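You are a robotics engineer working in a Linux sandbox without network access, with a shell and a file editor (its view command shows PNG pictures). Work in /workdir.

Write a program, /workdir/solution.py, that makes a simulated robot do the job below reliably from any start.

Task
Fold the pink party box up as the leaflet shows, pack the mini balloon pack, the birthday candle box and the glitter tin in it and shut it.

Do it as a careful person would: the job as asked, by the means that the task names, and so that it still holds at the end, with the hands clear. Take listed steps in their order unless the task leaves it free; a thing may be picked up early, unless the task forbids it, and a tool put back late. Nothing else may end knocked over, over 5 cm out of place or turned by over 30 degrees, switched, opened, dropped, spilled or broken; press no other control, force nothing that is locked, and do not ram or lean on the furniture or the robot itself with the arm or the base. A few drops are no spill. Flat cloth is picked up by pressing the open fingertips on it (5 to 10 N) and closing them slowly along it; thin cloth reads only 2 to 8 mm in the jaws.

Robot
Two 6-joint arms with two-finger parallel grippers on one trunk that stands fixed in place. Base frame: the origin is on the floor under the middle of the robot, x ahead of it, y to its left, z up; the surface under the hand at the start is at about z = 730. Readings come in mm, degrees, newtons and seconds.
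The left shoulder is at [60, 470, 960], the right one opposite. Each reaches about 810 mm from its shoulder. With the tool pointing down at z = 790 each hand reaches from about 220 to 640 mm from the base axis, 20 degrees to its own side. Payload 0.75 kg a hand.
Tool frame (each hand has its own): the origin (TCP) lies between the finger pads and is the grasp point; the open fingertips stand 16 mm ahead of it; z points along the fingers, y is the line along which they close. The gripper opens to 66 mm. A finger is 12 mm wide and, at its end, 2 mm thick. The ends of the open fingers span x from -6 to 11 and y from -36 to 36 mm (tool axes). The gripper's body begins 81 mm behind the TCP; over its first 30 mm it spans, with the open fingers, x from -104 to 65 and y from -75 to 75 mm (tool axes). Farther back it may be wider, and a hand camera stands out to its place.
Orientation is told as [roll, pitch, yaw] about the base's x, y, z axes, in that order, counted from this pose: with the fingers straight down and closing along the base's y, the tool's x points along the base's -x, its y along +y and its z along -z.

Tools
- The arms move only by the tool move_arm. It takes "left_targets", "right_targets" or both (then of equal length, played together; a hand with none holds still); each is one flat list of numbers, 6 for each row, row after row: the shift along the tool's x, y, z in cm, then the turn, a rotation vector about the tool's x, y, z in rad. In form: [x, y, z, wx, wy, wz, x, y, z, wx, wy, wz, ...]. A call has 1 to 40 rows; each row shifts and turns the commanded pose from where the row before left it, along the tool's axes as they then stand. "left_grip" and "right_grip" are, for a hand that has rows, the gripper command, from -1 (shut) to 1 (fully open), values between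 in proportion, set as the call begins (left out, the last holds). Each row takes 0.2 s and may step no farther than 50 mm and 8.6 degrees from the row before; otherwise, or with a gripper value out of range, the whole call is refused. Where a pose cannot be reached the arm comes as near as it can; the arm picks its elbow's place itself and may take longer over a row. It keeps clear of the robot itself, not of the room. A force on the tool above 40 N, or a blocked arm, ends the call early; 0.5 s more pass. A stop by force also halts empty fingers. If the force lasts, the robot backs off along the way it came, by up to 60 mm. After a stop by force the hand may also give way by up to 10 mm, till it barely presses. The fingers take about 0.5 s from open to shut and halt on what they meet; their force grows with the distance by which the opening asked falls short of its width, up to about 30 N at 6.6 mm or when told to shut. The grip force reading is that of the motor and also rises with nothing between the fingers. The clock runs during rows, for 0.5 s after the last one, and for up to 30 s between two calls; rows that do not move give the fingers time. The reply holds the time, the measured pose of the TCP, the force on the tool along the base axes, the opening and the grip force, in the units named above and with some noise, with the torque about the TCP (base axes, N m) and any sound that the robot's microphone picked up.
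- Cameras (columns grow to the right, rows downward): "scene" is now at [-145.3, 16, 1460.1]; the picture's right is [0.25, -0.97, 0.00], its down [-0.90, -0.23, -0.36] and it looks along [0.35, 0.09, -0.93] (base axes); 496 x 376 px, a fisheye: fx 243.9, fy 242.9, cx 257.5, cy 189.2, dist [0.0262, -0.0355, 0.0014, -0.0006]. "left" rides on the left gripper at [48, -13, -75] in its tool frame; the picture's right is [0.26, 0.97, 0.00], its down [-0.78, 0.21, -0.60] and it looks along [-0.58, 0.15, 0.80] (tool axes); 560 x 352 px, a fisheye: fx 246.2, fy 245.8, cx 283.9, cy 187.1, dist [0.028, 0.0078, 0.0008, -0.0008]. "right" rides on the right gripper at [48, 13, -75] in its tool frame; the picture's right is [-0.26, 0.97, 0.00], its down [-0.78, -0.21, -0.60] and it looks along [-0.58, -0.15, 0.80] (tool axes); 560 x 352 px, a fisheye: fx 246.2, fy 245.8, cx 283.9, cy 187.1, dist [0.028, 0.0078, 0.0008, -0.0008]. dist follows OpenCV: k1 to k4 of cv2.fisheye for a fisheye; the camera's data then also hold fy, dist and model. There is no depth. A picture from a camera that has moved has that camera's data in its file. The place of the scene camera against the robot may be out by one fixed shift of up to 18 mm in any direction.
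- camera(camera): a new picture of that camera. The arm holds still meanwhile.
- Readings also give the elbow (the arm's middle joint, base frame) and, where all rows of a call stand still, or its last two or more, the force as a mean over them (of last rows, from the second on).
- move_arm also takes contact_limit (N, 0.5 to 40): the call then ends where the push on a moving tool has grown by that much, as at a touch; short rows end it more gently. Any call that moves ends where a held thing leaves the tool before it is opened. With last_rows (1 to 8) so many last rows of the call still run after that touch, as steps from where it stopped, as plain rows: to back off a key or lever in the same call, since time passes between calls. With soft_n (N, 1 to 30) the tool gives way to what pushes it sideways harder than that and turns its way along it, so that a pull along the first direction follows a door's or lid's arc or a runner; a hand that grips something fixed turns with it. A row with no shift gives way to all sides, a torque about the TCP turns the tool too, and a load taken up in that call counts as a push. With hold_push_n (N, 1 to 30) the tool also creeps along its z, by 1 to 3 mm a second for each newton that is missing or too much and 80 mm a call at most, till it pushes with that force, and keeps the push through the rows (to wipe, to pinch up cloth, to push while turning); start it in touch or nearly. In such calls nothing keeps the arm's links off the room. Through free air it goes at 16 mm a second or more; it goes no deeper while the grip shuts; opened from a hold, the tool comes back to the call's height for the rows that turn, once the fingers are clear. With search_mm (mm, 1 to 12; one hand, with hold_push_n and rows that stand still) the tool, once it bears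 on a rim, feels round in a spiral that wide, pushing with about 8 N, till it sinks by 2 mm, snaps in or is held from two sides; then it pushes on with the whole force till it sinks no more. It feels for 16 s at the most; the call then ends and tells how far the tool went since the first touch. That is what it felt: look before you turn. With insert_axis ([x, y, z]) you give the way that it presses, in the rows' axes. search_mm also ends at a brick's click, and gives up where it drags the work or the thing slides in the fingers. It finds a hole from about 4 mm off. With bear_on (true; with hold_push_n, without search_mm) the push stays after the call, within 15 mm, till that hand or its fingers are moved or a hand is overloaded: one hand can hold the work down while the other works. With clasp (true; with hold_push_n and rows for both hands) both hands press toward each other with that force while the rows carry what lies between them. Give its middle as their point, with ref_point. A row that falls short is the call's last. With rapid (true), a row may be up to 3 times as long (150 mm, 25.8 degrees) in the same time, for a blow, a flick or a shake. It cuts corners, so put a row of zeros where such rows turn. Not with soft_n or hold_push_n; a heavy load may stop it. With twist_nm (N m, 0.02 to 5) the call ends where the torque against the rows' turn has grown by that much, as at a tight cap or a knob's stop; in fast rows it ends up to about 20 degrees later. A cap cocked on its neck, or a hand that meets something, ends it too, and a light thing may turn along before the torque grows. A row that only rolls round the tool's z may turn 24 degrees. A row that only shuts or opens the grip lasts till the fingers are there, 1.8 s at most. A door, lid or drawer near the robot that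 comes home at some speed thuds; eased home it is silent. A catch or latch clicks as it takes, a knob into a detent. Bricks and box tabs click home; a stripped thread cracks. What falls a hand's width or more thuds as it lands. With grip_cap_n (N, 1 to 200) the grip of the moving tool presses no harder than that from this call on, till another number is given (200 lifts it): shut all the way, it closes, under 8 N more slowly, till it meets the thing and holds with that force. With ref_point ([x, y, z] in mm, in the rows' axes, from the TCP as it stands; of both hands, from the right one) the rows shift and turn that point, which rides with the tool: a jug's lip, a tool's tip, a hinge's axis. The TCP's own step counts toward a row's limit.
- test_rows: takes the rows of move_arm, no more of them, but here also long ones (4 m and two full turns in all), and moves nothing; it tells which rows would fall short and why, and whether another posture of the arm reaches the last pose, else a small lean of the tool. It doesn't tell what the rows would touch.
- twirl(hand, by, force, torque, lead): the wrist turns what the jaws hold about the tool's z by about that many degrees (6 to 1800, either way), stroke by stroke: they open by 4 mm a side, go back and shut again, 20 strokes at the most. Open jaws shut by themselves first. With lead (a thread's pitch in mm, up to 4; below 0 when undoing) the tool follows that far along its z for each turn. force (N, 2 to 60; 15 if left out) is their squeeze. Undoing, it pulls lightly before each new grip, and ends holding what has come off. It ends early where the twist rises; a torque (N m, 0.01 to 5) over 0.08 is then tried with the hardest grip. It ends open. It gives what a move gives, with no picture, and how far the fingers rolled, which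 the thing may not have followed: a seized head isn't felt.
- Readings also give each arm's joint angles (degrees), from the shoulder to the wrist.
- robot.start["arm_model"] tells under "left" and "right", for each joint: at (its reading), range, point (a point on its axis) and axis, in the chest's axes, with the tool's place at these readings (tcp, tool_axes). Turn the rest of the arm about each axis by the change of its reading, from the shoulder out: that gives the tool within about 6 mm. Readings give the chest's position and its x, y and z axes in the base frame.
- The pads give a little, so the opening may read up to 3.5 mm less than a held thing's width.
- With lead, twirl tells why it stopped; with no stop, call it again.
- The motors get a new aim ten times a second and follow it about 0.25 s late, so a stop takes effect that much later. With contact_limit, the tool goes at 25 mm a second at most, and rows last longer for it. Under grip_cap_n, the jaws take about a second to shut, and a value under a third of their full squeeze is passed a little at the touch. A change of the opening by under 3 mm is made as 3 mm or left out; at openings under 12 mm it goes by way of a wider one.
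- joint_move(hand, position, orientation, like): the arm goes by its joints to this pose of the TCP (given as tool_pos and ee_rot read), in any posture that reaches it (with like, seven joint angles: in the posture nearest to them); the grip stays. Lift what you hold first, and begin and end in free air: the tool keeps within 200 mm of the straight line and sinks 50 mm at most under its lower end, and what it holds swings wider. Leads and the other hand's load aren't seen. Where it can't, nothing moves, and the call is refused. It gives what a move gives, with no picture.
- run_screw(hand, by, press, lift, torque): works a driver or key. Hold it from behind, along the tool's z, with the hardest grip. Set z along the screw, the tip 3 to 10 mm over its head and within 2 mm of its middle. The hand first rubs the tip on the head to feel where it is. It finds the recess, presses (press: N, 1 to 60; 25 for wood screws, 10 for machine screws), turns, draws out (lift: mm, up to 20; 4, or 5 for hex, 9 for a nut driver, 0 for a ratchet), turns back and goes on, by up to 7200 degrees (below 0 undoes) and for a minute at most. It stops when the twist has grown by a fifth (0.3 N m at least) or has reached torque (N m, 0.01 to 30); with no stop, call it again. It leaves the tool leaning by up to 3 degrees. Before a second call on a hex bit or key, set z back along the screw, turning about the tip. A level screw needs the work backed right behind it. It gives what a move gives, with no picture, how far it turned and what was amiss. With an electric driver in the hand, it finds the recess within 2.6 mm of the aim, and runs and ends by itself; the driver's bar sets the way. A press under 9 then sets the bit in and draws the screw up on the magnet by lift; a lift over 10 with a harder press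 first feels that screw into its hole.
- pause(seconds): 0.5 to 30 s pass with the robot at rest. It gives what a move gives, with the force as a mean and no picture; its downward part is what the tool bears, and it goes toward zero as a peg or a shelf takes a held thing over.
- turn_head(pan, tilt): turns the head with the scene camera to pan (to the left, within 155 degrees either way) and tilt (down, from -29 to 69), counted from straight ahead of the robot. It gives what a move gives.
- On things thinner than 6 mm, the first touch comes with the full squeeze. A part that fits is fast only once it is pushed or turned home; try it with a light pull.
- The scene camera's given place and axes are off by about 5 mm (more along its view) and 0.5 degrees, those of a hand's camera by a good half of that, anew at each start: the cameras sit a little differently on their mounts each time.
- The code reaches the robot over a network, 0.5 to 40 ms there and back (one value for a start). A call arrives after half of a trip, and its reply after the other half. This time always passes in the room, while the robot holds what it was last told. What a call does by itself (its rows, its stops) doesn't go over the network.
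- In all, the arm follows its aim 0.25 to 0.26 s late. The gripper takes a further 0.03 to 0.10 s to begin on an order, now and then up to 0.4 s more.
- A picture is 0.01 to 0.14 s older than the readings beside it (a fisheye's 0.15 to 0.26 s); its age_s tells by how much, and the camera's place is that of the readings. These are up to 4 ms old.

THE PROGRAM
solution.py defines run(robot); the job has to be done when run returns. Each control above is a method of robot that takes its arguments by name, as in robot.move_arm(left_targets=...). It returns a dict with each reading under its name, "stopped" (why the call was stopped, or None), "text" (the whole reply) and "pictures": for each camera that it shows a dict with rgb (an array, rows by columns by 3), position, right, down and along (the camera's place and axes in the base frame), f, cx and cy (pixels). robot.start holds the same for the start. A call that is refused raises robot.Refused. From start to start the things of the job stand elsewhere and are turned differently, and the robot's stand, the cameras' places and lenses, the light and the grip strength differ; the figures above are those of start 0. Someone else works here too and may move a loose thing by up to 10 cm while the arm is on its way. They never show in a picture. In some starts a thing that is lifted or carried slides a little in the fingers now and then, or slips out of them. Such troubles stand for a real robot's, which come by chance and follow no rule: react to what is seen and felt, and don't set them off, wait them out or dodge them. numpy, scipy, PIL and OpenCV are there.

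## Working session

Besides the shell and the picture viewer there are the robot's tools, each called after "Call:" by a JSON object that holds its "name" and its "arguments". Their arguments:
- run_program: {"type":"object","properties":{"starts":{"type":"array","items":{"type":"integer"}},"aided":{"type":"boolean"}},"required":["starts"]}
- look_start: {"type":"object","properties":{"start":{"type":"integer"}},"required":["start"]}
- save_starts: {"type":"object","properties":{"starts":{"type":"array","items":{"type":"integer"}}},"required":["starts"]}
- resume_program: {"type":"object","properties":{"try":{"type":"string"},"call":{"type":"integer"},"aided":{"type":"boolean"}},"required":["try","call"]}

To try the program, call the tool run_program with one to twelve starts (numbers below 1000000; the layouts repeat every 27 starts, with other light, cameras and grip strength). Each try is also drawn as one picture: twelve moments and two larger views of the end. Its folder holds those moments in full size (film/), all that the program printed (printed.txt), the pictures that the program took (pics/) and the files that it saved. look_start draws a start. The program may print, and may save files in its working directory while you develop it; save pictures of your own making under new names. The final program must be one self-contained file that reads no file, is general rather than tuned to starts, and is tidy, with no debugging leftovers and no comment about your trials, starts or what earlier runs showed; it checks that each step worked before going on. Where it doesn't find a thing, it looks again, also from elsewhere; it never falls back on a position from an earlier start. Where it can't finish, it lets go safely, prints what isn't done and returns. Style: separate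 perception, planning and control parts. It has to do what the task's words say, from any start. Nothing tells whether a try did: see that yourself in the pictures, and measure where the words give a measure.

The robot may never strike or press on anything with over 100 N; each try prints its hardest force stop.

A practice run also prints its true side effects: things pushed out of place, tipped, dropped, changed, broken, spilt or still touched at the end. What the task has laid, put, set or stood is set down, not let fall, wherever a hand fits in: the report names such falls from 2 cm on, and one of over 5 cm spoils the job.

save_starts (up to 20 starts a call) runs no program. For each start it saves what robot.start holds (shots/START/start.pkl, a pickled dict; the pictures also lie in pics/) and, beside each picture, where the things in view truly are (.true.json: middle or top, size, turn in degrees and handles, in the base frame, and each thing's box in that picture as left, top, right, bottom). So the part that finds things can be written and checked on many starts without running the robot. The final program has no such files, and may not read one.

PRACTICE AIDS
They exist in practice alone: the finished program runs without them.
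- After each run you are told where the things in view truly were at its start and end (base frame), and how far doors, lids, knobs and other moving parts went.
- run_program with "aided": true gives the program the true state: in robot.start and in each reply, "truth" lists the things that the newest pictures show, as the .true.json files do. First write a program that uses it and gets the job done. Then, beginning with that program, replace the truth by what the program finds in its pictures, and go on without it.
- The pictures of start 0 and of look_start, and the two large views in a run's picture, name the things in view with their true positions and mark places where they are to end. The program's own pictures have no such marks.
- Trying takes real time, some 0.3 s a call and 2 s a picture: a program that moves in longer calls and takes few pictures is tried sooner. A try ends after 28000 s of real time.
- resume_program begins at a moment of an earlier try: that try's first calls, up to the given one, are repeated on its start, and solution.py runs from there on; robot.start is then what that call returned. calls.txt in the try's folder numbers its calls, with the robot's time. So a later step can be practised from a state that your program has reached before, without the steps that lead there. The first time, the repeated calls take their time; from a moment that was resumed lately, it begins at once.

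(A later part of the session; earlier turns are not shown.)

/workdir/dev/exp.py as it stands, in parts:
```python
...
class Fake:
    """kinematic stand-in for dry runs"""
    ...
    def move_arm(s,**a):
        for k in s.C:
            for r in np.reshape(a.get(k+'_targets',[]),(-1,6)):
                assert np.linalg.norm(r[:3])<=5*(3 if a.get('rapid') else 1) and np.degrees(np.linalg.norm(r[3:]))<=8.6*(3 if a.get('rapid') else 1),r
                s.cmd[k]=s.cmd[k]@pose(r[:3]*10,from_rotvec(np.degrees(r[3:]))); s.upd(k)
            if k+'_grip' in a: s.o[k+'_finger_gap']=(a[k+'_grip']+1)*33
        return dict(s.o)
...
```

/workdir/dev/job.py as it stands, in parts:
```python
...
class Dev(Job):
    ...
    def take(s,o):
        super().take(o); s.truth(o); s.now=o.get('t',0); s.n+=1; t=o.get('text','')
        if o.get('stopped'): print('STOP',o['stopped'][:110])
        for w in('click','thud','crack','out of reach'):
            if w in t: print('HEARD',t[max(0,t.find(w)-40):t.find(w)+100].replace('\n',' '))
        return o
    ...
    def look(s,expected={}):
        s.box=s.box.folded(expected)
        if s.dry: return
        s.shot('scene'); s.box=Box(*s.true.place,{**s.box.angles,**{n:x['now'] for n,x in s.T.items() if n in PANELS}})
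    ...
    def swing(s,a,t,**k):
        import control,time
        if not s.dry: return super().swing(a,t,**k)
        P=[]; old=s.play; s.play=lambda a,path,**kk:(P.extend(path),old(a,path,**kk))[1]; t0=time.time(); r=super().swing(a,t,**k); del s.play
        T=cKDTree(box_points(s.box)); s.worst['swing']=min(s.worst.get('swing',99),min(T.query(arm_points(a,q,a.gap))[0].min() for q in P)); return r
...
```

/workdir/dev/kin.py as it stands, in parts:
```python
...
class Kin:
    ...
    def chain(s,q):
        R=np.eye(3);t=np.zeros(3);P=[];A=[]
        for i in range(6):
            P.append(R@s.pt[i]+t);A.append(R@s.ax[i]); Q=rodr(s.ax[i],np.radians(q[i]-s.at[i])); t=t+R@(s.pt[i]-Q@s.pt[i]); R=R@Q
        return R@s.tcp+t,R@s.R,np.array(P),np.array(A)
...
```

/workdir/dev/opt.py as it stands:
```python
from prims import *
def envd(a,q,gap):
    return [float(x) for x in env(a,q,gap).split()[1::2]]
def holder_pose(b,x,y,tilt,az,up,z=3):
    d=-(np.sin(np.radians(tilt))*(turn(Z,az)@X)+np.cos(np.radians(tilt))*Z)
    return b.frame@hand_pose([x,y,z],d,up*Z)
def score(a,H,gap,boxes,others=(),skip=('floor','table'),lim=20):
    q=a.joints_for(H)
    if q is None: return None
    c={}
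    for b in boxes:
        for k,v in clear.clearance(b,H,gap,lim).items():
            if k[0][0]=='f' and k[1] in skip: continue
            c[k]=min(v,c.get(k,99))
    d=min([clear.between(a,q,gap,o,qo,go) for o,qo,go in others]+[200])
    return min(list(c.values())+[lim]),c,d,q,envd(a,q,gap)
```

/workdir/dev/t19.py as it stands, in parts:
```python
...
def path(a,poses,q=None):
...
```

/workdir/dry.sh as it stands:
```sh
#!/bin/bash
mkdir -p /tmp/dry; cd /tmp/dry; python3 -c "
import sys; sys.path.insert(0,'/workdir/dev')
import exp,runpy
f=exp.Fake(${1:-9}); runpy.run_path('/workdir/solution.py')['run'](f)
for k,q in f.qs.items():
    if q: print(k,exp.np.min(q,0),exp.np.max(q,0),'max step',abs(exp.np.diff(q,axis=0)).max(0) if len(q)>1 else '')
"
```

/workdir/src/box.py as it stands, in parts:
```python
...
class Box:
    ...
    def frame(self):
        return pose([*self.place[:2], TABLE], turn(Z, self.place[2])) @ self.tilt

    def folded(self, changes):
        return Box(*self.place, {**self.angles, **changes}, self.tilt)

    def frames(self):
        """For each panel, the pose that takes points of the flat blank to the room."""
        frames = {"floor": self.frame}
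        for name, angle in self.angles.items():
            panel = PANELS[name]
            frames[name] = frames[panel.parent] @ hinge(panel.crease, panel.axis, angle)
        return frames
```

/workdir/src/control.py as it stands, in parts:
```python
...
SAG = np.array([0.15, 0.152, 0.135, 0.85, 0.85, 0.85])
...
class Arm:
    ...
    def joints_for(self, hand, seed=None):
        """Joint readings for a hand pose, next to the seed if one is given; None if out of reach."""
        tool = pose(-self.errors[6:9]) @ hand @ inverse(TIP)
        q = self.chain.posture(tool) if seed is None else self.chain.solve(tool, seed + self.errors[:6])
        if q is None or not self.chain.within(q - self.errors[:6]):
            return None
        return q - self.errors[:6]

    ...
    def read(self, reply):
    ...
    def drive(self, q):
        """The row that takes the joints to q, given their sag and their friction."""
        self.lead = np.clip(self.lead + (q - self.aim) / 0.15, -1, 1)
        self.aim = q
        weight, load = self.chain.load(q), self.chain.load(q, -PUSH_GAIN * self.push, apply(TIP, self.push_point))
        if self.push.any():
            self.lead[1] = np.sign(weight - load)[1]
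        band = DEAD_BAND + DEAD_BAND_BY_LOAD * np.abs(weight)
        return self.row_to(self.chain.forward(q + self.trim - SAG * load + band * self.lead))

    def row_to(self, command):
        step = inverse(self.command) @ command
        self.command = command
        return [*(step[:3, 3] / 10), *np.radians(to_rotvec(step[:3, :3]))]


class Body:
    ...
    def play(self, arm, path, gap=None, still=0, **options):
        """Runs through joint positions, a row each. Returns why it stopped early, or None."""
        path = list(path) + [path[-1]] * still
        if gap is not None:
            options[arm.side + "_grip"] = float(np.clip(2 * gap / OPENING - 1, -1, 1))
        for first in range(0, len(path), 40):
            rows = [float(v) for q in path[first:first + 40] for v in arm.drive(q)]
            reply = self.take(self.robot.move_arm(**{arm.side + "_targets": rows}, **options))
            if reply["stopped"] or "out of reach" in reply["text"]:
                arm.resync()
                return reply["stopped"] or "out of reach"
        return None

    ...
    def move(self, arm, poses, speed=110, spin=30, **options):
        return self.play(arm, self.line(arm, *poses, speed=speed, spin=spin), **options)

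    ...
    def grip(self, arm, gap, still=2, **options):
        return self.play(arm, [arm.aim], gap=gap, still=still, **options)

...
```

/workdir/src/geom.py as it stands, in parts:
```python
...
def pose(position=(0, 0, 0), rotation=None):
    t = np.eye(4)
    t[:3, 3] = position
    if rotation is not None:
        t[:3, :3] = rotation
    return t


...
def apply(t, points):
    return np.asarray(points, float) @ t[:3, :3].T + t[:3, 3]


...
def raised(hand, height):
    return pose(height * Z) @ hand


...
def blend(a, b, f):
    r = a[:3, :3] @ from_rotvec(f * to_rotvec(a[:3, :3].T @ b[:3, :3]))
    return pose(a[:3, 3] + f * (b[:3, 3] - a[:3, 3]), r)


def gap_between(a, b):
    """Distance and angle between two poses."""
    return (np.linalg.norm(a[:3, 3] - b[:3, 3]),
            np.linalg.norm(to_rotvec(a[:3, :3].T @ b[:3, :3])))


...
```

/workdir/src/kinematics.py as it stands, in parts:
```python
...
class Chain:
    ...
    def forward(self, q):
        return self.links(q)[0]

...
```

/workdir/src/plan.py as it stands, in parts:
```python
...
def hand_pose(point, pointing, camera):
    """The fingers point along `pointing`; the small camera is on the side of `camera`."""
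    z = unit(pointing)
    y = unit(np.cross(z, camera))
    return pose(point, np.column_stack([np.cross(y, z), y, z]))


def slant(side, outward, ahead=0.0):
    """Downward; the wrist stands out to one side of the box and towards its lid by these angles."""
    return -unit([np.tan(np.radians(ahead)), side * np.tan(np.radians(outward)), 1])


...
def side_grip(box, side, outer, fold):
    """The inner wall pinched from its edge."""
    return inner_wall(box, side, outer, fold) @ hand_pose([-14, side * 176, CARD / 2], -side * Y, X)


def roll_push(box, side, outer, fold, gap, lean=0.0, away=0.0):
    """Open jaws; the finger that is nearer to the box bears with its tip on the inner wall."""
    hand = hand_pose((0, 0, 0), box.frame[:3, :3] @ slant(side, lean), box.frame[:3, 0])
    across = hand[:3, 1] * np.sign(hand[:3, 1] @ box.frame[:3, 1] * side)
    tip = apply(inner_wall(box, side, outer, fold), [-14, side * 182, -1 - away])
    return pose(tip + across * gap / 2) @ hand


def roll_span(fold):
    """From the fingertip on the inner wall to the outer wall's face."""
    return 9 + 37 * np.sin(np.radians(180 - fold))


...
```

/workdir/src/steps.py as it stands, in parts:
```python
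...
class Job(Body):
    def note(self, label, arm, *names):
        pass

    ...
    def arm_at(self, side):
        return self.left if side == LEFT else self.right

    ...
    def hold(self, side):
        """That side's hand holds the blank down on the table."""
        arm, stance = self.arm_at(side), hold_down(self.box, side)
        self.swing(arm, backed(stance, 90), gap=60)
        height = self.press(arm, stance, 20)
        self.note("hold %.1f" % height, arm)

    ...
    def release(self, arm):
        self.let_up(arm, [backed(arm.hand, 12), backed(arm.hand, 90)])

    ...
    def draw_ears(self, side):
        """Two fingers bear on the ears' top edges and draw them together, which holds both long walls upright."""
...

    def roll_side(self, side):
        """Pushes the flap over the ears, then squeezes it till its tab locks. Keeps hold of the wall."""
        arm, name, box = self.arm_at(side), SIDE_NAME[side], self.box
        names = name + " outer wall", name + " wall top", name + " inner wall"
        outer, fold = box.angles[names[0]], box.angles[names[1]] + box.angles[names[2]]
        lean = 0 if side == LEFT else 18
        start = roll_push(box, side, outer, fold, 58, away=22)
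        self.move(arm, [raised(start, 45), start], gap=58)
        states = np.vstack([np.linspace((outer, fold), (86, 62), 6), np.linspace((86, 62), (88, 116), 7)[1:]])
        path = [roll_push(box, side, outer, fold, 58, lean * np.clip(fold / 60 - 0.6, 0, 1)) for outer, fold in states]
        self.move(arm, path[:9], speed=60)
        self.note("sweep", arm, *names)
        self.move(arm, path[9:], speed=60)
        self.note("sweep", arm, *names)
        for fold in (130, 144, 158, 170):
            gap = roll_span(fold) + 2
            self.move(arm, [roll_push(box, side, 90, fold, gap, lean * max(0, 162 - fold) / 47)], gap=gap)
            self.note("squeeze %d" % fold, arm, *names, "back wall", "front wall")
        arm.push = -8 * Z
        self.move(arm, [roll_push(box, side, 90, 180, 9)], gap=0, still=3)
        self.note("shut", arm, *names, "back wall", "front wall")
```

```bash
cd /workdir; head -12 runs/052_start9/printed.txt; grep -n . runs/052_start9/calls.txt | tail -22 | cut -c1-150; cat dev/exp.py | head -120; cat dev/base.py
```

```text
15s lever [21 170 79] e [-1 5 -1] g65.7 F [-1 1 -6] lwt=-0 liw=27 [358 216 -1] t0
31s lever [-76 29 81] e [-4 -0 0] g65.7 F [0 0 -5] fw=29 liw=27 [356 217 -2] t0
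44s lever [-72 29 75] e [-5 -1 1] g66.0 F [-2 0 -6] fw=63 liw=26 [353 218 -1] t0
64s front [-54 31 24] e [1 0 1] g1.8 F [6 -3 0] fw=85 [355 217 -1] t0
78s flap [-8 -131 132] e [-2 1 1] g1.8 F [-5 -5 4] row=0 [376 149 0] t30
93s back [88 73 231] e [-1 0 2] g2.1 F [2 -1 3] bw=-0 [332 57 23] t22
97s regrip [-8 -138 192] e [-1 0 0] g2.4 F [10 1 -2]  [331 57 23] t22
108s crease [-26 -187 240] e [0 -2 -1] g40.2 F [10 2 -2] rwt=46 riw=1 row=1 [331 58 22] t22
137s back [59 128 92] e [-2 0 -1] g40.2 F [7 -1 -7] bw=77 fw=81 [350 154 -0] t0
148s hold 1.3 [-0 118 5] e [0 -1 0] g60.0 F [-4 2 22]  [350 154 -0] t0
167s off [9 -81 80] e [-1 -1 -1] g36.3 F [-1 0 -6] rbe=86 bw=74? [351 154 -0] t0
186s off [-16 -84 80] e [0 -1 -1] g26.1 F [0 -1 -5] rfe=81 fw=78 [350 154 -0] t0
110:110 211.7 s camera
111:111 214.8 s move_arm
112:112 216.0 s move_arm
113:113 219.7 s move_arm
114:114 228.2 s pause
115:115 230.6 s move_arm
116:116 230.6 s camera
117:117 230.6 s camera
118:118 230.6 s camera
119:119 230.6 s camera
120:120 236.4 s move_arm
121:121 237.5 s move_arm
122:122 239.0 s move_arm
123:123 240.0 s move_arm
124:124 241.5 s move_arm
125:125 243.8 s move_arm
126:126 243.8 s camera
127:127 252.3 s pause
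128:128 254.1 s move_arm
129:129 255.8 s move_arm
130:130 255.8 s camera
131:131 255.8 s camera
"""development helpers: calibrated rig for start 9"""
import sys; sys.path[:0]=['/workdir/dev','/workdir/src']
from base import Logged, readlog
from control import *
np.set_printoptions(suppress=True,linewidth=200,precision=1)
CAL={'left':[.38,.06,.22,-.58,1.5,3.23,7.33,.96,1.16,-2.33,1.37,3.64,.24,-.03,-.03],'right':[-.3,-.38,.25,.75,-.84,2.5,-4.68,-1.68,.61,-.48,1.21,-1.64,-.3,0,0]}
class Rig:
    def __init__(s,robot):
        s.robot=robot=Logged(robot); s.arms={}
        for side in('left','right'):
            a=s.arms[side]=Arm(robot.start,side); a.errors=np.array(CAL[side],float)
        s.L,s.R=s.arms['left'],s.arms['right']; s.T={}; s.take(robot.start)
    def sync(s,a):
        p=a.reading[:3,3]+[0,0,3]; r=to_rpy(a.reading[:3,:3]); o=s.robot.joint_move(hand=a.side,position=p.tolist(),orientation=r.tolist()); s.take(o); a.resync(); a.command=pose(p,from_rpy(r))
    def take(s,o):
        if 'left_tool_pos' in o:
            for a in s.arms.values(): a.read(o)
        if 'truth' in o:
            t=o['truth']; t=t['things'] if isinstance(t,dict) else t
            s.T={x['name'].replace('pink party ','').replace('box ',''):x for x in t}
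    def move(s,paths,grip={},speed=100,spin=35,still=0,**k):
        """paths: arm -> list of poses"""
        Q={}
        n=max(len(p) for p in paths.values()); cur={a:a.goal for a in paths}; q={a:a.aim for a in paths}
        for a in paths: Q[a]=[]
        for i in range(n):
            m=1
            for a,p in paths.items():
                d,an=gap_between(cur[a],p[min(i,len(p)-1)]); m=max(m,int(np.ceil(max(d/speed,an/spin)/ROW_TIME)))
            for a,p in paths.items():
                t=p[min(i,len(p)-1)]
                for j in range(1,m+1):
                    q[a]=a.joints_for(blend(cur[a],t,j/m),q[a])
                    if q[a] is None: raise Trouble('reach %s %d %s'%(a.side,i,t))
                    Q[a].append(q[a])
                cur[a]=t
        for a in Q: Q[a]+=[Q[a][-1]]*still
        N=len(next(iter(Q.values())))
        for i in range(0,N,40):
            args=dict(k)
            for a in Q:
                args[a.side+'_targets']=[float(x) for qq in Q[a][i:i+40] for x in a.drive(qq)]
                if a in grip: args[a.side+'_grip']=float(np.clip(grip[a]/33-1,-1,1))
            o=s.robot.move_arm(**args); s.take(o)
            if o['stopped']:
                print('STOP',o['stopped'][:150])
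                for a in Q: a.resync()
                return o
        return o
    def go(s,a,*poses,grip=None,**k): return s.move({a:list(poses)},{} if grip is None else {a:grip},**k)
    def shot(s,cam):
        o=s.robot.camera(camera=cam); s.take(o)
        s.robot.note('shot',cam=cam,hands={n:a.hand for n,a in s.arms.items()},cams={n:a.camera_at(a.joints) for n,a in s.arms.items()},gaps={n:a.gap for n,a in s.arms.items()})
        return o['pictures'][cam]
def down(p,yaw=0,tilt=0,toward=0):
    """hand pose: fingers down, turned by yaw, then leaned so that the fingers point toward that heading"""
    return pose(p,turn(turn(Z,toward+90)@X,-tilt)@turn(Z,yaw)@FINGERS_DOWN)
def jump(g,a,hand,like=None):
    t=pose(-a.errors[6:9])@hand@inverse(TIP); q=a.chain.solve(t,(a.aim if like is None else np.array(like,float)))-a.errors[:6]; c=a.chain.forward(q-SAG*a.chain.load(q))
    o=g.robot.joint_move(hand=a.side,position=c[:3,3].tolist(),orientation=to_rpy(c[:3,:3]).tolist(),like=np.insert(q,2,0).tolist()); g.take(o); a.resync(); a.command=c; a.aim=q
    return q
class Fake:
    """kinematic stand-in for dry runs"""
    Refused=Exception
    def __init__(s,n=9):
        import pickle,json
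        s.start=pickle.load(open('/workdir/shots/%d/start.pkl'%n,'rb')); s.o=dict(s.start,text=''); s.C={k:Chain(s.start,k) for k in('left','right')}
        T={t['name']:t for c in('scene','left','right') for t in json.load(open('/workdir/shots/%d/pics/000_%s.true.json'%(n,c)))['things']}; s.start['truth']=s.o['truth']=list(T.values())
        s.q={k:c.home.copy() for k,c in s.C.items()}; s.cmd={k:c.forward(c.home) for k,c in s.C.items()}; s.qs={k:[] for k in s.C}
    def upd(s,k):
        q=s.C[k].solve(s.cmd[k],s.q[k]); s.q[k]=s.q[k] if q is None else q; q=s.q[k]+SAG*s.C[k].load(s.q[k]); t=s.C[k].forward(q); s.qs[k].append(q)
        s.o[k+'_tool_pos']=t[:3,3].tolist(); s.o[k+'_ee_rot']=to_rpy(t[:3,:3]).tolist(); s.o[k+'_joint angles']=np.insert(q,2,0).tolist()
    def move_arm(s,**a):
        for k in s.C:
            for r in np.reshape(a.get(k+'_targets',[]),(-1,6)):
                assert np.linalg.norm(r[:3])<=5*(3 if a.get('rapid') else 1) and np.degrees(np.linalg.norm(r[3:]))<=8.6*(3 if a.get('rapid') else 1),r
                s.cmd[k]=s.cmd[k]@pose(r[:3]*10,from_rotvec(np.degrees(r[3:]))); s.upd(k)
            if k+'_grip' in a: s.o[k+'_finger_gap']=(a[k+'_grip']+1)*33
        return dict(s.o)
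    def joint_move(s,hand,position,orientation,like=None):
        s.cmd[hand]=pose(position,from_rpy(orientation))
        if like: s.q[hand]=np.array(like)[JOINTS]
        s.upd(hand); return dict(s.o)
    def camera(s,camera): return dict(s.o)
    def pause(s,seconds): return dict(s.o)
    def turn_head(s,**k): return dict(s.o)
def shots(run):
    out=[]
    for n,tag,name,k,o in readlog(run):
        if name=='camera': pic=o['pictures'][k['camera']]; last=o; num=n
        if name=='note:shot':
            c=dict(pic)
            if k['cam'] in k['cams']:
                t=k['cams'][k['cam']]; c['position']=t[:3,3]; c['right'],c['down'],c['along']=t[:3,:3].T
            c.update(k,truth=last.get('truth'),num=num,tag=tag); out.append(c)
    return out
def boxframe(g):
    t=g.T['box']; return pose(t['centre'][:2]+[730],turn(Z,t['yaw']+90))
def show(g,B,a,lab,*names):
    h=inverse(B)@a.hand; t=g.T.get('box',{})
    print(lab,'tip',h[:3,3],'gap',a.gap,'F',B[:3,:3].T@a.force,'|',' '.join('%s=%s'%(n,g.T[n]['now'] if n in g.T else '?') for n in names),'|',t.get('centre'),t.get('yaw'),t.get('tilt'))
import numpy as np, pickle
from scipy.spatial.transform import Rotation as Ro
R0=np.diag([-1.,1,-1])
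def rot(rpy): return Ro.from_euler('xyz',rpy,degrees=True).as_matrix()@R0
def rpy(R): return Ro.from_matrix(R@R0).as_euler('xyz',degrees=True)
def Rx(a): return Ro.from_euler('x',a,degrees=True).as_matrix()
def Ry(a): return Ro.from_euler('y',a,degrees=True).as_matrix()
def Rz(a): return Ro.from_euler('z',a,degrees=True).as_matrix()
class Logged:
    """Wraps the robot, keeps every call and reply in log.pkl"""
    def __init__(s,robot):
        s._r=robot; s.start=robot.start; s.Refused=robot.Refused; s.f=open('log.pkl','wb'); s.tag=''; s.n=0
        s._put('start',{},robot.start)
    def _put(s,name,k,o):
        o=dict(o)
        pickle.dump((s.n,s.tag,name,k,o),s.f); s.f.flush(); s.n+=1
    def note(s,name,**k):
        pickle.dump((s.n-1,s.tag,'note:'+name,k,{}),s.f); s.f.flush()
    def __getattr__(s,name):
        def call(**k):
            o=getattr(s._r,name)(**k); s._put(name,k,o); return o
        return call
def readlog(path):
    out=[]
    with open(path+'/log.pkl','rb') as f:
        while True:
            try: out.append(pickle.load(f))
            except EOFError: return out
class Arm:
    def __init__(s,robot,side):
        s.r=robot;s.side=side
        s.p=np.array(robot.start[side+'_tool_pos'],float); s.R=rot(robot.start[side+'_ee_rot'])
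    def go(s,p,R=None,step=30,still=0,**k):
        p=np.array(p,float); R=s.R if R is None else R
        rv=Ro.from_matrix(s.R.T@R).as_rotvec()
        n=int(max(1,np.ceil(np.linalg.norm(p-s.p)/step),np.ceil(np.linalg.norm(rv)/0.14)))
        rows=[];Rc=s.R.copy()
        for i in range(n):
            rows+=list(Rc.T@(p-s.p)/n/10)+list(rv/n)
            Rc=Rc@Ro.from_rotvec(rv/n).as_matrix()
        rows+=[0]*6*still
        if 'grip' in k: k[s.side+'_grip']=k.pop('grip')
        o=s.r.move_arm(**{s.side+'_targets':[float(x) for x in rows]},**k)
        s.p=p;s.R=R
        s.r.note('cmd',side=s.side,p=p,R=R)
        return o
```

```bash
cd /workdir; python3 - <<'E'
import re
p='src/control.py'; s=open(p).read()
s=s.replace('''        """The row that takes the joints to q, given their sag and their friction."""''','''        """The rows that take the joints to q, given their sag and their friction."""''')
s=s.replace('''        return self.row_to(self.chain.forward(q + self.trim - SAG * load + band * self.lead))
''','''        first, last = self.command, self.chain.forward(q + self.trim - SAG * load + band * self.lead)
        distance, angle = gap_between(first, last)
        parts = int(max(distance / 48, angle / 8.4)) + 1
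        return [self.row_to(blend(first, last, part / parts)) for part in range(1, parts + 1)]
''')
s=s.replace('''        path = list(path) + [path[-1]] * still
''','''        rows = [row for q in list(path) + [path[-1]] * still for row in arm.drive(q)]
''')
s=s.replace('''        for first in range(0, len(path), 40):
            rows = [float(v) for q in path[first:first + 40] for v in arm.drive(q)]
            reply = self.take(self.robot.move_arm(**{arm.side + "_targets": rows}, **options))
''','''        for first in range(0, len(rows), 40):
            options[arm.side + "_targets"] = np.ravel(rows[first:first + 40]).tolist()
            reply = self.take(self.robot.move_arm(**options))
''')
open(p,'w').write(s)
p='src/plan.py'; s=open(p).read()
a=s.index('def roll_push'); b=s.index('def roll_span')
s=s[:a]+'''def side_wall(box, side, outer, top, inner):
    """The inner wall's frame with the three creases of that side at these angles."""
    name = SIDE_NAME[side]
    angles = {name + " outer wall": outer, name + " wall top": top, name + " inner wall": inner}
    return box.folded(angles).frames()[name + " inner wall"]


def roll_push(box, side, angles, reach, gap, lean=0.0, away=0.0):
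    """Open jaws; the finger that is nearer to the box bears with its tip on the inner wall, that far from its crease."""
    hand = hand_pose((0, 0, 0), box.frame[:3, :3] @ slant(side, lean), box.frame[:3, 0])
    across = hand[:3, 1] * np.sign(hand[:3, 1] @ box.frame[:3, 1] * side)
    tip = apply(side_wall(box, side, *angles), [-14, side * (145 + reach), -1 - away])
    return pose(tip + across * gap / 2) @ hand


'''+s[b:]
open(p,'w').write(s)
p='src/steps.py'; s=open(p).read()
a=s.index('    def roll_side')
s=s[:a]+'''    def roll_side(self, side):
        """Pushes the flap over the ears, then squeezes it till its tab locks. Keeps hold of the wall."""
        arm, name, box = self.arm_at(side), SIDE_NAME[side], self.box
        names = name + " outer wall", name + " wall top", name + " inner wall"
        outer, top, inner = (box.angles[n] for n in names)
        lean = 0 if side == LEFT else 18
        start = roll_push(box, side, (outer, top, inner), 12, 58, lean, away=34)
        self.move(arm, [raised(start, 65), start], gap=58)
        self.move(arm, [roll_push(box, side, (a, top, inner), 12, 58, lean) for a in np.linspace(outer, 88, 4)[1:]], speed=60)
        self.note("up", arm, *names)
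        for top in np.linspace(top, 90, 4)[1:]:
            angles = 89, top, inner + 8
            arm.push = 4 * side_wall(box, side, *angles)[:3, 2]
            self.move(arm, [roll_push(box, side, angles, 12, 58, lean)], speed=40)
            self.note("sweep", arm, *names)
        arm.push = np.zeros(3)
        self.move(arm, [roll_push(box, side, (89, 90, 42), 34, 58, lean)], speed=40)
        self.note("sweep", arm, *names)
        for fold in (144, 158, 170):
            gap = roll_span(fold) + 2
            self.move(arm, [roll_push(box, side, (90, 90, fold - 90), 37, gap, lean * max(0, 162 - fold) / 47)], gap=gap)
            self.note("squeeze %d" % fold, arm, *names, "back wall", "front wall")
        arm.push = -8 * Z
        self.move(arm, [roll_push(box, side, (90, 90, 90), 37, 9)], gap=0, still=3)
        self.note("shut", arm, *names, "back wall", "front wall")
'''
open(p,'w').write(s)
E
cat > solution.py <<'E'
import sys; sys.path.insert(0,'/workdir/dev')
from job import *
def run(robot):
    g=Dev(robot,(351,155,0),'052_start9',front_wall=78,back_wall=73,left_outer_wall=48,left_inner_wall=33,left_front_ear=83,left_back_ear=83,right_front_ear=81,right_back_ear=85,right_wall_top=45); L,R=g.left,g.right
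    if g.dry: g.hold(RIGHT); g.swing(L,side_grip(g.box,LEFT,52,38)@pose([0,0,-45]))
    g.release(R); g.look(); g.draw_ears(RIGHT); g.roll_side(LEFT)
    g.grip(L,30); g.note('open',L,'left wall top','left inner wall')
E
./dry.sh 9
```

```text
hold 0.0 r board 15 lim 18
draw r board 15 q5 28 lim 19
up l lim 17
sweep l 
sweep l 
sweep l 
sweep l 
squeeze 144 l 
squeeze 158 l 
squeeze 170 l 
shut l 
open l 
left [  24.3    1.    87.1    0.1   34.  -158.7] [ 42.6  26.1 132.8   0.9  80.6  37.9] max step [3.2 4.  2.5 0.3 4.6 7.2]
right [  50.3   13.8   71.3    0.    27.9 -101.8] [56.1 52.7 90.6 72.6 94.3 51. ] max step [1.5 4.9 3.6 7.2 3.2 6.8]
```

Call:
{"name": "resume_program", "arguments": {"try": "052_start9", "call": 131, "aided": true}}

```text
start 9: the program ran to its end; ended at 284 s after 40 calls; force stops 0; side effects: partybox left inner is still touched; partybox right front ear is still touched; partybox right back ear is still touched; picture: runs/053_start9/film.png
truly, at the start (base frame, mm): pink party box middle [358.0, 220.0, 731.0], turned -92.0 degrees; mini balloon pack middle [347.0, -141.0, 747.0], turned 90.0 degrees; pink party box inside top [362.0, 220.0, 733.0], turned -92.0 degrees; birthday candle box middle [517.0, -151.0, 747.0], turned 83.0 degrees; glitter tin middle [432.0, -146.0, 747.0], turned 86.0 degrees; pink party box back wall middle [437.0, 218.0, 731.0], turned to -0.0 degrees (shut 90.0, open 0.0); pink party box right back ear middle [433.0, 116.0, 731.0], turned to 0.0 degrees (shut 90.0, open 0.0); pink party box front wall middle [280.0, 222.0, 731.0], turned to 0.0 degrees (shut 90.0, open 0.0); pink party box right outer wall middle [355.0, 109.0, 731.0], turned to -0.0 degrees (shut 90.0, open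 0.0); pink party box left back ear middle [439.0, 320.0, 731.0], turned to 0.0 degrees (shut 90.0, open 0.0); pink party box left outer wall middle [362.0, 331.0, 731.0], turned to -0.0 degrees (shut 90.0, open 0.0); pink party box lid middle [515.0, 215.0, 731.0], turned to -0.0 degrees (shut 90.0, open 0.0); pink party box right wall top middle [354.0, 78.0, 731.0], turned to -0.0 degrees (shut 90.0, open 0.0); pink party box right front ear middle [278.0, 120.0, 731.0], turned to -0.0 degrees (shut 90.0, open 0.0); pink party box left wall top middle [362.0, 362.0, 731.0], turned to -0.0 degrees (shut 90.0, open 0.0); pink party box right lid wing middle [513.0, 124.0, 731.0], turned to 0.0 degrees (shut 90.0, open 0.0)
truly, at the end (base frame, mm): pink party box middle [351.0, 148.0, 731.0], turned -90.0 degrees; mini balloon pack middle [347.0, -141.0, 747.0], turned 90.0 degrees; pink party box inside top [355.0, 148.0, 733.0], turned -90.0 degrees; glitter tin middle [432.0, -146.0, 747.0], turned 86.0 degrees; pink party box left outer wall middle [350.0, 232.0, 759.0], turned to 89.1 degrees (shut 90.0, open 0.0); pink party box left inner wall middle [350.0, 221.0, 763.0], turned to 102.6 degrees (shut 90.0, open 0.0); pink party box left wall top middle [350.0, 229.0, 788.0], turned to 66.8 degrees (shut 90.0, open 0.0); pink party box right front ear middle [321.0, 67.0, 758.0], turned to 86.6 degrees (shut 90.0, open 0.0); pink party box right back ear middle [382.0, 69.0, 759.0], turned to 91.1 degrees (shut 90.0, open 0.0); pink party box left back ear middle [381.0, 229.0, 759.0], turned to 89.3 degrees (shut 90.0, open 0.0); pink party box right outer wall middle [351.0, 37.0, 732.0], turned to 0.7 degrees (shut 90.0, open 0.0); pink party box right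 lid wing middle [411.0, 57.0, 837.0], turned to 0.1 degrees (shut 90.0, open 0.0); pink party box right wall top middle [351.0, 8.0, 735.0], turned to 45.4 degrees (shut 90.0, open 0.0); pink party box front wall middle [299.0, 148.0, 759.0], turned to 88.5 degrees (shut 90.0, open 0.0); pink party box right inner wall middle [352.0, -13.0, 757.0], turned to 1.0 degrees (shut 90.0, open 0.0); pink party box back wall middle [404.0, 149.0, 759.0], turned to 85.9 degrees (shut 90.0, open 0.0)
truly, parts that move: pink party box back wall turns from 90 (shut) to 0 (open) degrees: -0 at the start, -0.5 to 135 on the way, 85.9 at the end; pink party box right back ear turns from 90 (shut) to 0 (open) degrees: 0 at the start, -0.7 to 144.6 on the way, 91.1 at the end; pink party box front wall turns from 90 (shut) to 0 (open) degrees: 0 at the start, 0 to 138.8 on the way, 88.5 at the end; pink party box right outer wall turns from 90 (shut) to 0 (open) degrees: -0 at the start, -5.4 to 2.7 on the way, 0.7 at the end; pink party box left back ear turns from 90 (shut) to 0 (open) degrees: 0 at the start, -0.6 to 141.4 on the way, 89.3 at the end; pink party box left outer wall turns from 90 (shut) to 0 (open) degrees: -0 at the start, -0.2 to 90.5 on the way, 89.1 at the end; pink party box lid turns from 90 (shut) to 0 (open) degrees: -0 at the start, -0 to 0.7 on the way, 0.3 at the end; pink party box right wall top turns from 90 (shut) to 0 (open) degrees: -0 at the start, -0 to 91.5 on the way, 45.4 at the end
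270s draw [-3 -69 45] e [-1 4 2] g17.7 F [-2 -3 12] fw=88 bw=86 rfe=82 rbe=88 [350 152 0] t0
274s up [-14 111 74] e [-0 1 -0] g57.6 F [-6 7 2] low=87 lwt=3 liw=38 [350 151 0] t0
275s sweep [-14 102 69] e [-0 3 0] g57.3 F [-6 9 5] low=90 lwt=13 liw=58 [350 152 0] t0
276s sweep [-13 97 62] e [1 2 1] g57.6 F [-5 7 7] low=90 lwt=34 liw=69 [350 152 0] t0
277s sweep [-13 96 53] e [1 0 2] g57.9 F [4 -1 7] low=90 lwt=62 liw=69 [350 152 0] t0
278s sweep [-12 78 38] e [2 -2 2] g57.9 F [-5 6 4] low=90 lwt=65 liw=64 [350 152 0] t0
279s squeeze 144 [-12 68 31] e [2 -1 2] g33.3 F [-5 8 6] low=90 lwt=66 liw=74 bw=86 fw=88 [350 152 0] t0
280s squeeze 158 [-12 74 25] e [2 -2 2] g23.7 F [1 -2 6] low=89 lwt=74 liw=83 bw=86 fw=88 [350 149 0] t0
281s squeeze 170 [-13 76 24] e [1 -3 4] g16.2 F [0 -3 10] low=90 lwt=76 liw=92 bw=86 fw=88 [350 149 0] t0
282s shut [-13 80 23] e [2 -2 4] g8.1 F [2 -3 16] low=90 lwt=70 liw=110 bw=86 fw=88 [350 148 0] t0
284s open [-16 83 18] e [-2 1 -2] g30.3 F [1 -2 5] lwt=67 liw=103 [350 148 0] t0
```

```bash
cd /workdir; tail -42 runs/053_start9/calls.txt | tr '\n' ';'; ls runs/053_start9 runs/053_start9/pics | head -60 | tr '\n' ' '; cat dev/sheet.py
```

```text
130 255.8 s camera;131 255.8 s camera;132 255.8 s camera;133 257.6 s move_arm;134 257.6 s camera;135 259.5 s move_arm;136 260.7 s move_arm;137 261.8 s move_arm;138 262.7 s move_arm;139 263.4 s move_arm;140 264.3 s move_arm;141 265.0 s move_arm;142 265.9 s move_arm;143 266.8 s move_arm;144 267.9 s move_arm;145 268.8 s move_arm;146 269.9 s move_arm;147 269.9 s camera;148 269.9 s camera;149 271.9 s move_arm;150 274.2 s move_arm;151 274.2 s camera;152 275.2 s move_arm;153 275.2 s camera;154 276.2 s move_arm;155 276.2 s camera;156 277.1 s move_arm;157 277.1 s camera;158 278.3 s move_arm;159 278.3 s camera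;160 279.0 s move_arm;161 279.0 s camera;162 279.0 s camera;163 279.1 s camera;164 279.8 s move_arm;165 279.8 s camera;166 281.0 s move_arm;167 281.0 s camera;168 282.4 s move_arm;169 282.4 s camera;170 283.7 s move_arm;171 283.7 s camera;runs/053_start9: calls.txt film film.png log.pkl pics printed.txt solution.py states.pkl  runs/053_start9/pics: 161_scene.json 161_scene.png 162_scene.json 162_scene.png 164_scene.json 164_scene.png 177_scene.json 177_scene.png 178_scene.json 178_scene.png 181_scene.json 181_scene.png 183_scene.json 183_scene.png 185_scene.json 185_scene.png 187_scene.json 187_scene.png 189_scene.json 189_scene.png 191_scene.json 191_scene.png 192_left.json 192_left.png 193_right.json 193_right.png 195_scene.json 195_scene.png 197_scene.json 197_scene.png 199_scene.json 199_scene.png 201_scene.json 201_scene.png import sys,glob,cv2,numpy as np
run=sys.argv[1] if len(sys.argv)>1 and sys.argv[1]!='-' else sorted(glob.glob('/workdir/runs/*'))[-1]
cam=sys.argv[2] if len(sys.argv)>2 else '*'
fs=[f for f in sorted(glob.glob(run+'/pics/*_%s.png'%cam)) if not f.split('/')[-1].startswith('000')]
if len(sys.argv)>3: fs=eval('fs[%s]'%sys.argv[3]) if ':' in sys.argv[3] else [fs[int(i)] for i in sys.argv[3].split(',')]
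cols=int(sys.argv[4]) if len(sys.argv)>4 else 3; sc=float(sys.argv[5]) if len(sys.argv)>5 else 0.8
ims=[]
for f in fs:
    im=cv2.imread(f)
    if 'scene' in f: im=cv2.resize(im[60:236,110:390],(560,352),interpolation=cv2.INTER_CUBIC)
    else: im=im[::-1,::-1].copy()
    im=cv2.resize(im,None,fx=sc,fy=sc,interpolation=cv2.INTER_AREA if sc<1 else cv2.INTER_CUBIC); cv2.putText(im,f.split('/')[-1][:5],(5,15),0,0.5,(0,255,255),1); ims.append(im)
while len(ims)%cols: ims.append(ims[0]*0)
cv2.imwrite('/workdir/v/a.png',np.vstack([np.hstack(ims[i:i+cols]) for i in range(0,len(ims),cols)]))
```

```bash
cd /workdir; cat > solution.py <<'E'
import sys; sys.path.insert(0,'/workdir/dev')
from job import *
def run(robot):
    g=Dev(robot,(351,152,0),'053_start9',front_wall=88,back_wall=86,left_outer_wall=90,left_wall_top=62,left_inner_wall=69,left_front_ear=90,left_back_ear=90,right_front_ear=81,right_back_ear=85,right_wall_top=45); L,R=g.left,g.right
    N='left outer wall','left wall top','left inner wall','front wall','back wall'
    if g.dry: g.hold(RIGHT); g.swing(L,roll_push(g.box,LEFT,(89,90,41),12,58))
    box=g.box=g.true
    g.grip(R,12.5,still=1); g.note('draw',R,*N)
    def at(z,gap,lean):
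        h=hand_pose((0,0,0),box.frame[:3,:3]@slant(LEFT,lean),box.frame[:3,0]); ac=h[:3,1]*np.sign(h[:3,1]@box.frame[:3,1])
        return pose(apply(box.frame,[-14,84.8,z])-ac*gap/2)@h
    L.push=-4*Z
    g.move(L,[at(43,25,18)],gap=25,speed=60); g.note('close',L,*N)
    L.push=-15*Z
    g.move(L,[at(36,18,14)],gap=18,speed=30); g.note('close',L,*N)
    g.move(L,[at(30,13,8)],gap=13,speed=30); g.note('close',L,*N)
    L.push=-20*Z
    g.move(L,[at(26,10,3),at(20,9.5,0)],gap=0,grip_cap_n=8,speed=10); g.note('wipe',L,*N)
    g.move(L,[at(14,9.5,-3)],speed=10); g.note('wipe',L,*N)
    g.grip(L,0,grip_cap_n=200); g.note('shut',L,*N)
    L.push=0*Z; L.aim=L.joints.copy()
    g.grip(L,30); g.note('open',L,*N)
E
./dry.sh 9
```

```text
hold 0.0 r board 12 lim 19
draw r board 12 lim 19 swing 3Traceback (most recent call last):
  File "<string>", line 4, in <module>
    f=exp.Fake(9); runpy.run_path('/workdir/solution.py')['run'](f)
                   ~~~~~~~~~~~~~~~~~~~~~~~~~~~~~~~~~~~~~~~~~~~~~^^^
  File "/workdir/solution.py", line 13, in run
    g.move(L,[at(43,25,18)],gap=25,speed=60); g.note('close',L,*N)
    ~~~~~~^^^^^^^^^^^^^^^^^^^^^^^^^^^^^^^^^^
  File "/workdir/src/control.py", line 156, in move
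    return self.play(arm, self.line(arm, *poses, speed=speed, spin=spin), **options)
                          ~~~~~~~~~^^^^^^^^^^^^^^^^^^^^^^^^^^^^^^^^^^^^^
  File "/workdir/src/control.py", line 147, in line
    raise Trouble(f"the {arm.side} arm does not reach {np.round(target[:3, 3])}")
geom.Trouble: the left arm does not reach [337. 225. 777.]
```

Call:
{"name": "resume_program", "arguments": {"try": "053_start9", "call": 157, "aided": true}}

```text
start 9: the program crashed; ended at 278 s after 5 calls; force stops 0; side effects: partybox left inner is still touched; partybox right front ear is still touched; partybox right back ear is still touched; picture: runs/054_start9/film.png
truly, at the start (base frame, mm): pink party box middle [358.0, 220.0, 731.0], turned -92.0 degrees; mini balloon pack middle [347.0, -141.0, 747.0], turned 90.0 degrees; pink party box inside top [362.0, 220.0, 733.0], turned -92.0 degrees; birthday candle box middle [517.0, -151.0, 747.0], turned 83.0 degrees; glitter tin middle [432.0, -146.0, 747.0], turned 86.0 degrees; pink party box back wall middle [437.0, 218.0, 731.0], turned to -0.0 degrees (shut 90.0, open 0.0); pink party box right back ear middle [433.0, 116.0, 731.0], turned to 0.0 degrees (shut 90.0, open 0.0); pink party box front wall middle [280.0, 222.0, 731.0], turned to 0.0 degrees (shut 90.0, open 0.0); pink party box right outer wall middle [355.0, 109.0, 731.0], turned to -0.0 degrees (shut 90.0, open 0.0); pink party box left back ear middle [439.0, 320.0, 731.0], turned to 0.0 degrees (shut 90.0, open 0.0); pink party box left outer wall middle [362.0, 331.0, 731.0], turned to -0.0 degrees (shut 90.0, open 0.0); pink party box lid middle [515.0, 215.0, 731.0], turned to -0.0 degrees (shut 90.0, open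 0.0); pink party box right wall top middle [354.0, 78.0, 731.0], turned to -0.0 degrees (shut 90.0, open 0.0); pink party box right front ear middle [278.0, 120.0, 731.0], turned to -0.0 degrees (shut 90.0, open 0.0); pink party box left wall top middle [362.0, 362.0, 731.0], turned to -0.0 degrees (shut 90.0, open 0.0); pink party box right lid wing middle [513.0, 124.0, 731.0], turned to 0.0 degrees (shut 90.0, open 0.0)
truly, at the end (base frame, mm): pink party box middle [350.0, 152.0, 731.0], turned -90.0 degrees; mini balloon pack middle [347.0, -141.0, 747.0], turned 90.0 degrees; pink party box inside top [354.0, 152.0, 733.0], turned -90.0 degrees; glitter tin middle [432.0, -146.0, 747.0], turned 86.0 degrees; pink party box left wall top middle [350.0, 236.0, 788.0], turned to 64.3 degrees (shut 90.0, open 0.0); pink party box right front ear middle [321.0, 68.0, 757.0], turned to 81.2 degrees (shut 90.0, open 0.0); pink party box right back ear middle [381.0, 70.0, 758.0], turned to 86.3 degrees (shut 90.0, open 0.0); pink party box left outer wall middle [350.0, 237.0, 759.0], turned to 85.6 degrees (shut 90.0, open 0.0); pink party box left inner wall middle [350.0, 212.0, 773.0], turned to 68.1 degrees (shut 90.0, open 0.0); pink party box right outer wall middle [351.0, 41.0, 732.0], turned to 0.1 degrees (shut 90.0, open 0.0); pink party box left back ear middle [380.0, 232.0, 758.0], turned to 89.0 degrees (shut 90.0, open 0.0); pink party box right wall top middle [351.0, 11.0, 734.0], turned to 45.5 degrees (shut 90.0, open 0.0); pink party box left lid wing middle [406.0, 244.0, 837.0], turned to 0.2 degrees (shut 90.0, open 0.0); pink party box right inner wall middle [351.0, -10.0, 756.0], turned to 1.0 degrees (shut 90.0, open 0.0); pink party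 box front wall middle [299.0, 151.0, 759.0], turned to 90.5 degrees (shut 90.0, open 0.0); pink party box back wall middle [403.0, 152.0, 759.0], turned to 88.0 degrees (shut 90.0, open 0.0)
truly, parts that move: pink party box back wall turns from 90 (shut) to 0 (open) degrees: -0 at the start, -0 to 88 on the way, 88 at the end; pink party box right back ear turns from 90 (shut) to 0 (open) degrees: 0 at the start, 0 to 89 on the way, 86.3 at the end; pink party box front wall turns from 90 (shut) to 0 (open) degrees: 0 at the start, 0 to 90.5 on the way, 90.5 at the end; pink party box right outer wall turns from 90 (shut) to 0 (open) degrees: -0 at the start, -0.1 to 0.1 on the way, 0.1 at the end; pink party box left back ear turns from 90 (shut) to 0 (open) degrees: 0 at the start, 0 to 90.1 on the way, 89 at the end; pink party box left outer wall turns from 90 (shut) to 0 (open) degrees: -0 at the start, -0 to 90.5 on the way, 85.6 at the end; pink party box lid turns from 90 (shut) to 0 (open) degrees: -0 at the start, -0.4 to 0.3 on the way, -0.4 at the end; pink party box right wall top turns from 90 (shut) to 0 (open) degrees: -0 at the start, -0 to 45.5 on the way, 45.5 at the end
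278s draw [-3 -69 42] e [-1 3 -0] g11.1 F [-2 -2 12] low=86 lwt=64 liw=68 fw=90 bw=88 [350 152 0] t0
Traceback (most recent call last):
  File "solution.py", line 13, in run
    g.move(L,[at(43,25,18)],gap=25,speed=60); g.note('close',L,*N)
    ~~~~~~^^^^^^^^^^^^^^^^^^^^^^^^^^^^^^^^^^
  File "/workdir/src/control.py", line 156, in move
    return self.play(arm, self.line(arm, *poses, speed=speed, spin=spin), **options)
                          ~~~~~~~~~^^^^^^^^^^^^^^^^^^^^^^^^^^^^^^^^^^^^^
  File "/workdir/src/control.py", line 147, in line
    raise Trouble(f"the {arm.side} arm does not reach {np.round(target[:3, 3])}")
geom.Trouble: the left arm does not reach [336. 224. 777.]
```

```bash
cd /workdir; cat > /tmp/t.py <<'E'
import sys; sys.path.insert(0,'/workdir/dev')
from job import *
g=Dev(Fake(9),(350,152,0)); L=g.left
for yaw in(0,10,20):
  box=Box(350,152,yaw)
  for ahead in(0,-10,10):
    print(yaw,ahead,[None if q is None else q[3:].round().tolist() for lean in(0,6,12,18) for q in [L.joints_for(hand_pose(apply(box.frame,[-14,75,45]),box.frame[:3,:3]@slant(LEFT,lean,ahead),box.frame[:3,0]))]])
E
python3 /tmp/t.py
```

```text
0 0 [[1.0, 39.0, -141.0], [9.0, 34.0, -150.0], [19.0, 29.0, -162.0], None]
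0 -10 [[-14.0, 30.0, -125.0], [-6.0, 23.0, -133.0], [8.0, 17.0, -148.0], None]
0 10 [[9.0, 50.0, -150.0], [15.0, 46.0, -158.0], [23.0, 42.0, -168.0], None]
10 0 [[1.0, 38.0, -129.0], [7.0, 32.0, -137.0], [18.0, 26.0, -148.0], [34.0, 21.0, -166.0]]
10 -10 [[-15.0, 32.0, -111.0], [-12.0, 24.0, -114.0], [-4.0, 16.0, -123.0], [18.0, 9.0, -146.0]]
10 10 [[11.0, 47.0, -141.0], [17.0, 42.0, -149.0], [26.0, 37.0, -159.0], [36.0, 34.0, -172.0]]
20 0 [[1.0, 38.0, -117.0], [5.0, 30.0, -122.0], [14.0, 23.0, -132.0], [30.0, 16.0, -149.0]]
20 -10 [[-16.0, 34.0, -98.0], [-16.0, 26.0, -97.0], [-16.0, 17.0, -98.0], [-13.0, 8.0, -101.0]]
20 10 [[13.0, 45.0, -131.0], [19.0, 38.0, -139.0], [27.0, 33.0, -149.0], [40.0, 28.0, -163.0]]
```

```bash
cd /workdir; sed -i 's/at(43,25,18)/at(43,25,11)/; s/at(36,18,14)/at(36,18,10)/; s/at(30,13,8)/at(30,13,7)/' solution.py; ./dry.sh 9
```

```text
hold 0.0 r board 12 lim 19
draw r board 12 lim 19 swing 3
close l lim 25
close l q5 30 lim 16
close l q5 30 lim 19
wipe l lim 24
wipe l 
shut l 
open l 
left [  36.9   10.2   87.1   -3.3   29.7 -159.9] [ 43.3  29.5 124.3  17.3  80.6  37.9] max step [1.7 5.1 1.6 9.3 5.4 9.1]
right [ 51.3  13.8  72.2   0.   40.1 -51.3] [55.9 52.3 81.7 19.  94.3 51. ] max step [0.5 2.9 2.2 1.3 3.2 6.7]
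```

Call:
{"name": "resume_program", "arguments": {"try": "053_start9", "call": 157, "aided": true}}

```text
start 9: the program ran to its end; ended at 287 s after 26 calls; force stops 0; side effects: partybox left inner is still touched; partybox right front ear is still touched; partybox right back ear is still touched; picture: runs/055_start9/film.png
truly, at the start (base frame, mm): pink party box middle [358.0, 220.0, 731.0], turned -92.0 degrees; mini balloon pack middle [347.0, -141.0, 747.0], turned 90.0 degrees; pink party box inside top [362.0, 220.0, 733.0], turned -92.0 degrees; birthday candle box middle [517.0, -151.0, 747.0], turned 83.0 degrees; glitter tin middle [432.0, -146.0, 747.0], turned 86.0 degrees; pink party box back wall middle [437.0, 218.0, 731.0], turned to -0.0 degrees (shut 90.0, open 0.0); pink party box right back ear middle [433.0, 116.0, 731.0], turned to 0.0 degrees (shut 90.0, open 0.0); pink party box front wall middle [280.0, 222.0, 731.0], turned to 0.0 degrees (shut 90.0, open 0.0); pink party box right outer wall middle [355.0, 109.0, 731.0], turned to -0.0 degrees (shut 90.0, open 0.0); pink party box left back ear middle [439.0, 320.0, 731.0], turned to 0.0 degrees (shut 90.0, open 0.0); pink party box left outer wall middle [362.0, 331.0, 731.0], turned to -0.0 degrees (shut 90.0, open 0.0); pink party box lid middle [515.0, 215.0, 731.0], turned to -0.0 degrees (shut 90.0, open 0.0); pink party box right wall top middle [354.0, 78.0, 731.0], turned to -0.0 degrees (shut 90.0, open 0.0); pink party box right front ear middle [278.0, 120.0, 731.0], turned to -0.0 degrees (shut 90.0, open 0.0); pink party box left wall top middle [362.0, 362.0, 731.0], turned to -0.0 degrees (shut 90.0, open 0.0); pink party box right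 lid wing middle [513.0, 124.0, 731.0], turned to 0.0 degrees (shut 90.0, open 0.0)
truly, at the end (base frame, mm): pink party box middle [350.0, 160.0, 731.0], turned -89.0 degrees; mini balloon pack middle [347.0, -141.0, 747.0], turned 90.0 degrees; pink party box inside top [354.0, 160.0, 733.0], turned -89.0 degrees; glitter tin middle [432.0, -146.0, 747.0], turned 86.0 degrees; pink party box left outer wall middle [350.0, 243.0, 759.0], turned to 89.0 degrees (shut 90.0, open 0.0); pink party box left inner wall middle [350.0, 231.0, 764.0], turned to 107.1 degrees (shut 90.0, open 0.0); pink party box left wall top middle [350.0, 241.0, 788.0], turned to 58.1 degrees (shut 90.0, open 0.0); pink party box right front ear middle [321.0, 71.0, 757.0], turned to 68.3 degrees (shut 90.0, open 0.0); pink party box right back ear middle [382.0, 74.0, 758.0], turned to 73.6 degrees (shut 90.0, open 0.0); pink party box left back ear middle [379.0, 240.0, 758.0], turned to 89.4 degrees (shut 90.0, open 0.0); pink party box right outer wall middle [352.0, 49.0, 732.0], turned to 0.2 degrees (shut 90.0, open 0.0); pink party box right wall top middle [352.0, 19.0, 734.0], turned to 45.3 degrees (shut 90.0, open 0.0); pink party box right lid wing middle [406.0, 68.0, 837.0], turned to 0.1 degrees (shut 90.0, open 0.0); pink party box right inner wall middle [352.0, -2.0, 756.0], turned to 1.0 degrees (shut 90.0, open 0.0); pink party box front wall middle [299.0, 159.0, 759.0], turned to 90.6 degrees (shut 90.0, open 0.0); pink party box back wall middle [403.0, 160.0, 759.0], turned to 88.8 degrees (shut 90.0, open 0.0)
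truly, parts that move: pink party box back wall turns from 90 (shut) to 0 (open) degrees: -0 at the start, -0 to 89.5 on the way, 88.8 at the end; pink party box right back ear turns from 90 (shut) to 0 (open) degrees: 0 at the start, 0 to 87.8 on the way, 73.6 at the end; pink party box front wall turns from 90 (shut) to 0 (open) degrees: 0 at the start, 0 to 91.6 on the way, 90.6 at the end; pink party box right outer wall turns from 90 (shut) to 0 (open) degrees: -0 at the start, -0 to 0.3 on the way, 0.2 at the end; pink party box left back ear turns from 90 (shut) to 0 (open) degrees: 0 at the start, 0 to 90 on the way, 89.4 at the end; pink party box left outer wall turns from 90 (shut) to 0 (open) degrees: -0 at the start, -0 to 90.4 on the way, 89 at the end; pink party box lid turns from 90 (shut) to 0 (open) degrees: -0 at the start, -0 to -0 on the way, -0 at the end; pink party box right wall top turns from 90 (shut) to 0 (open) degrees: -0 at the start, -0 to 45.5 on the way, 45.3 at the end
278s draw [-3 -69 42] e [-1 3 -0] g11.1 F [-2 -2 12] low=85 lwt=64 liw=68 fw=90 bw=88 [350 152 0] t0
279s close [-13 71 44] e [-1 8 -2] g26.4 F [-2 4 12] low=90 lwt=62 liw=69 fw=92 bw=90? [349 161 1] t0
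STOP stopped in row 2 (left hand): the held thing left the tool; the commanded pose is now the measured one
281s close [-14 78 34] e [0 0 0] g18.0 F [0 -1 -4] low=89 lwt=59 liw=104 fw=91 bw=90? [349 159 1] t0
282s close [-13 78 34] e [2 6 3] g14.1 F [-7 10 7] low=90 lwt=59 liw=110 fw=91 bw=90? [351 158 0] t0
284s wipe [-14 80 19] e [-1 6 -1] g9.0 F [-4 7 18] low=90 lwt=65 liw=115 fw=91 bw=90? [350 158 1] t0
285s wipe [-14 80 12] e [-0 6 -1] g9.3 F [-5 8 20] low=90 lwt=66 liw=114 fw=91 bw=89 [351 158 1] t0
286s shut [-14 80 12] e [-0 6 -2] g8.4 F [-4 8 19] low=90 lwt=66 liw=114 fw=91 bw=89 [351 158 1] t0
287s open [-16 78 10] e [-2 -1 -2] g30.6 F [-4 3 0] low=89 lwt=58 liw=107 fw=91 bw=89 [351 159 1] t0
```

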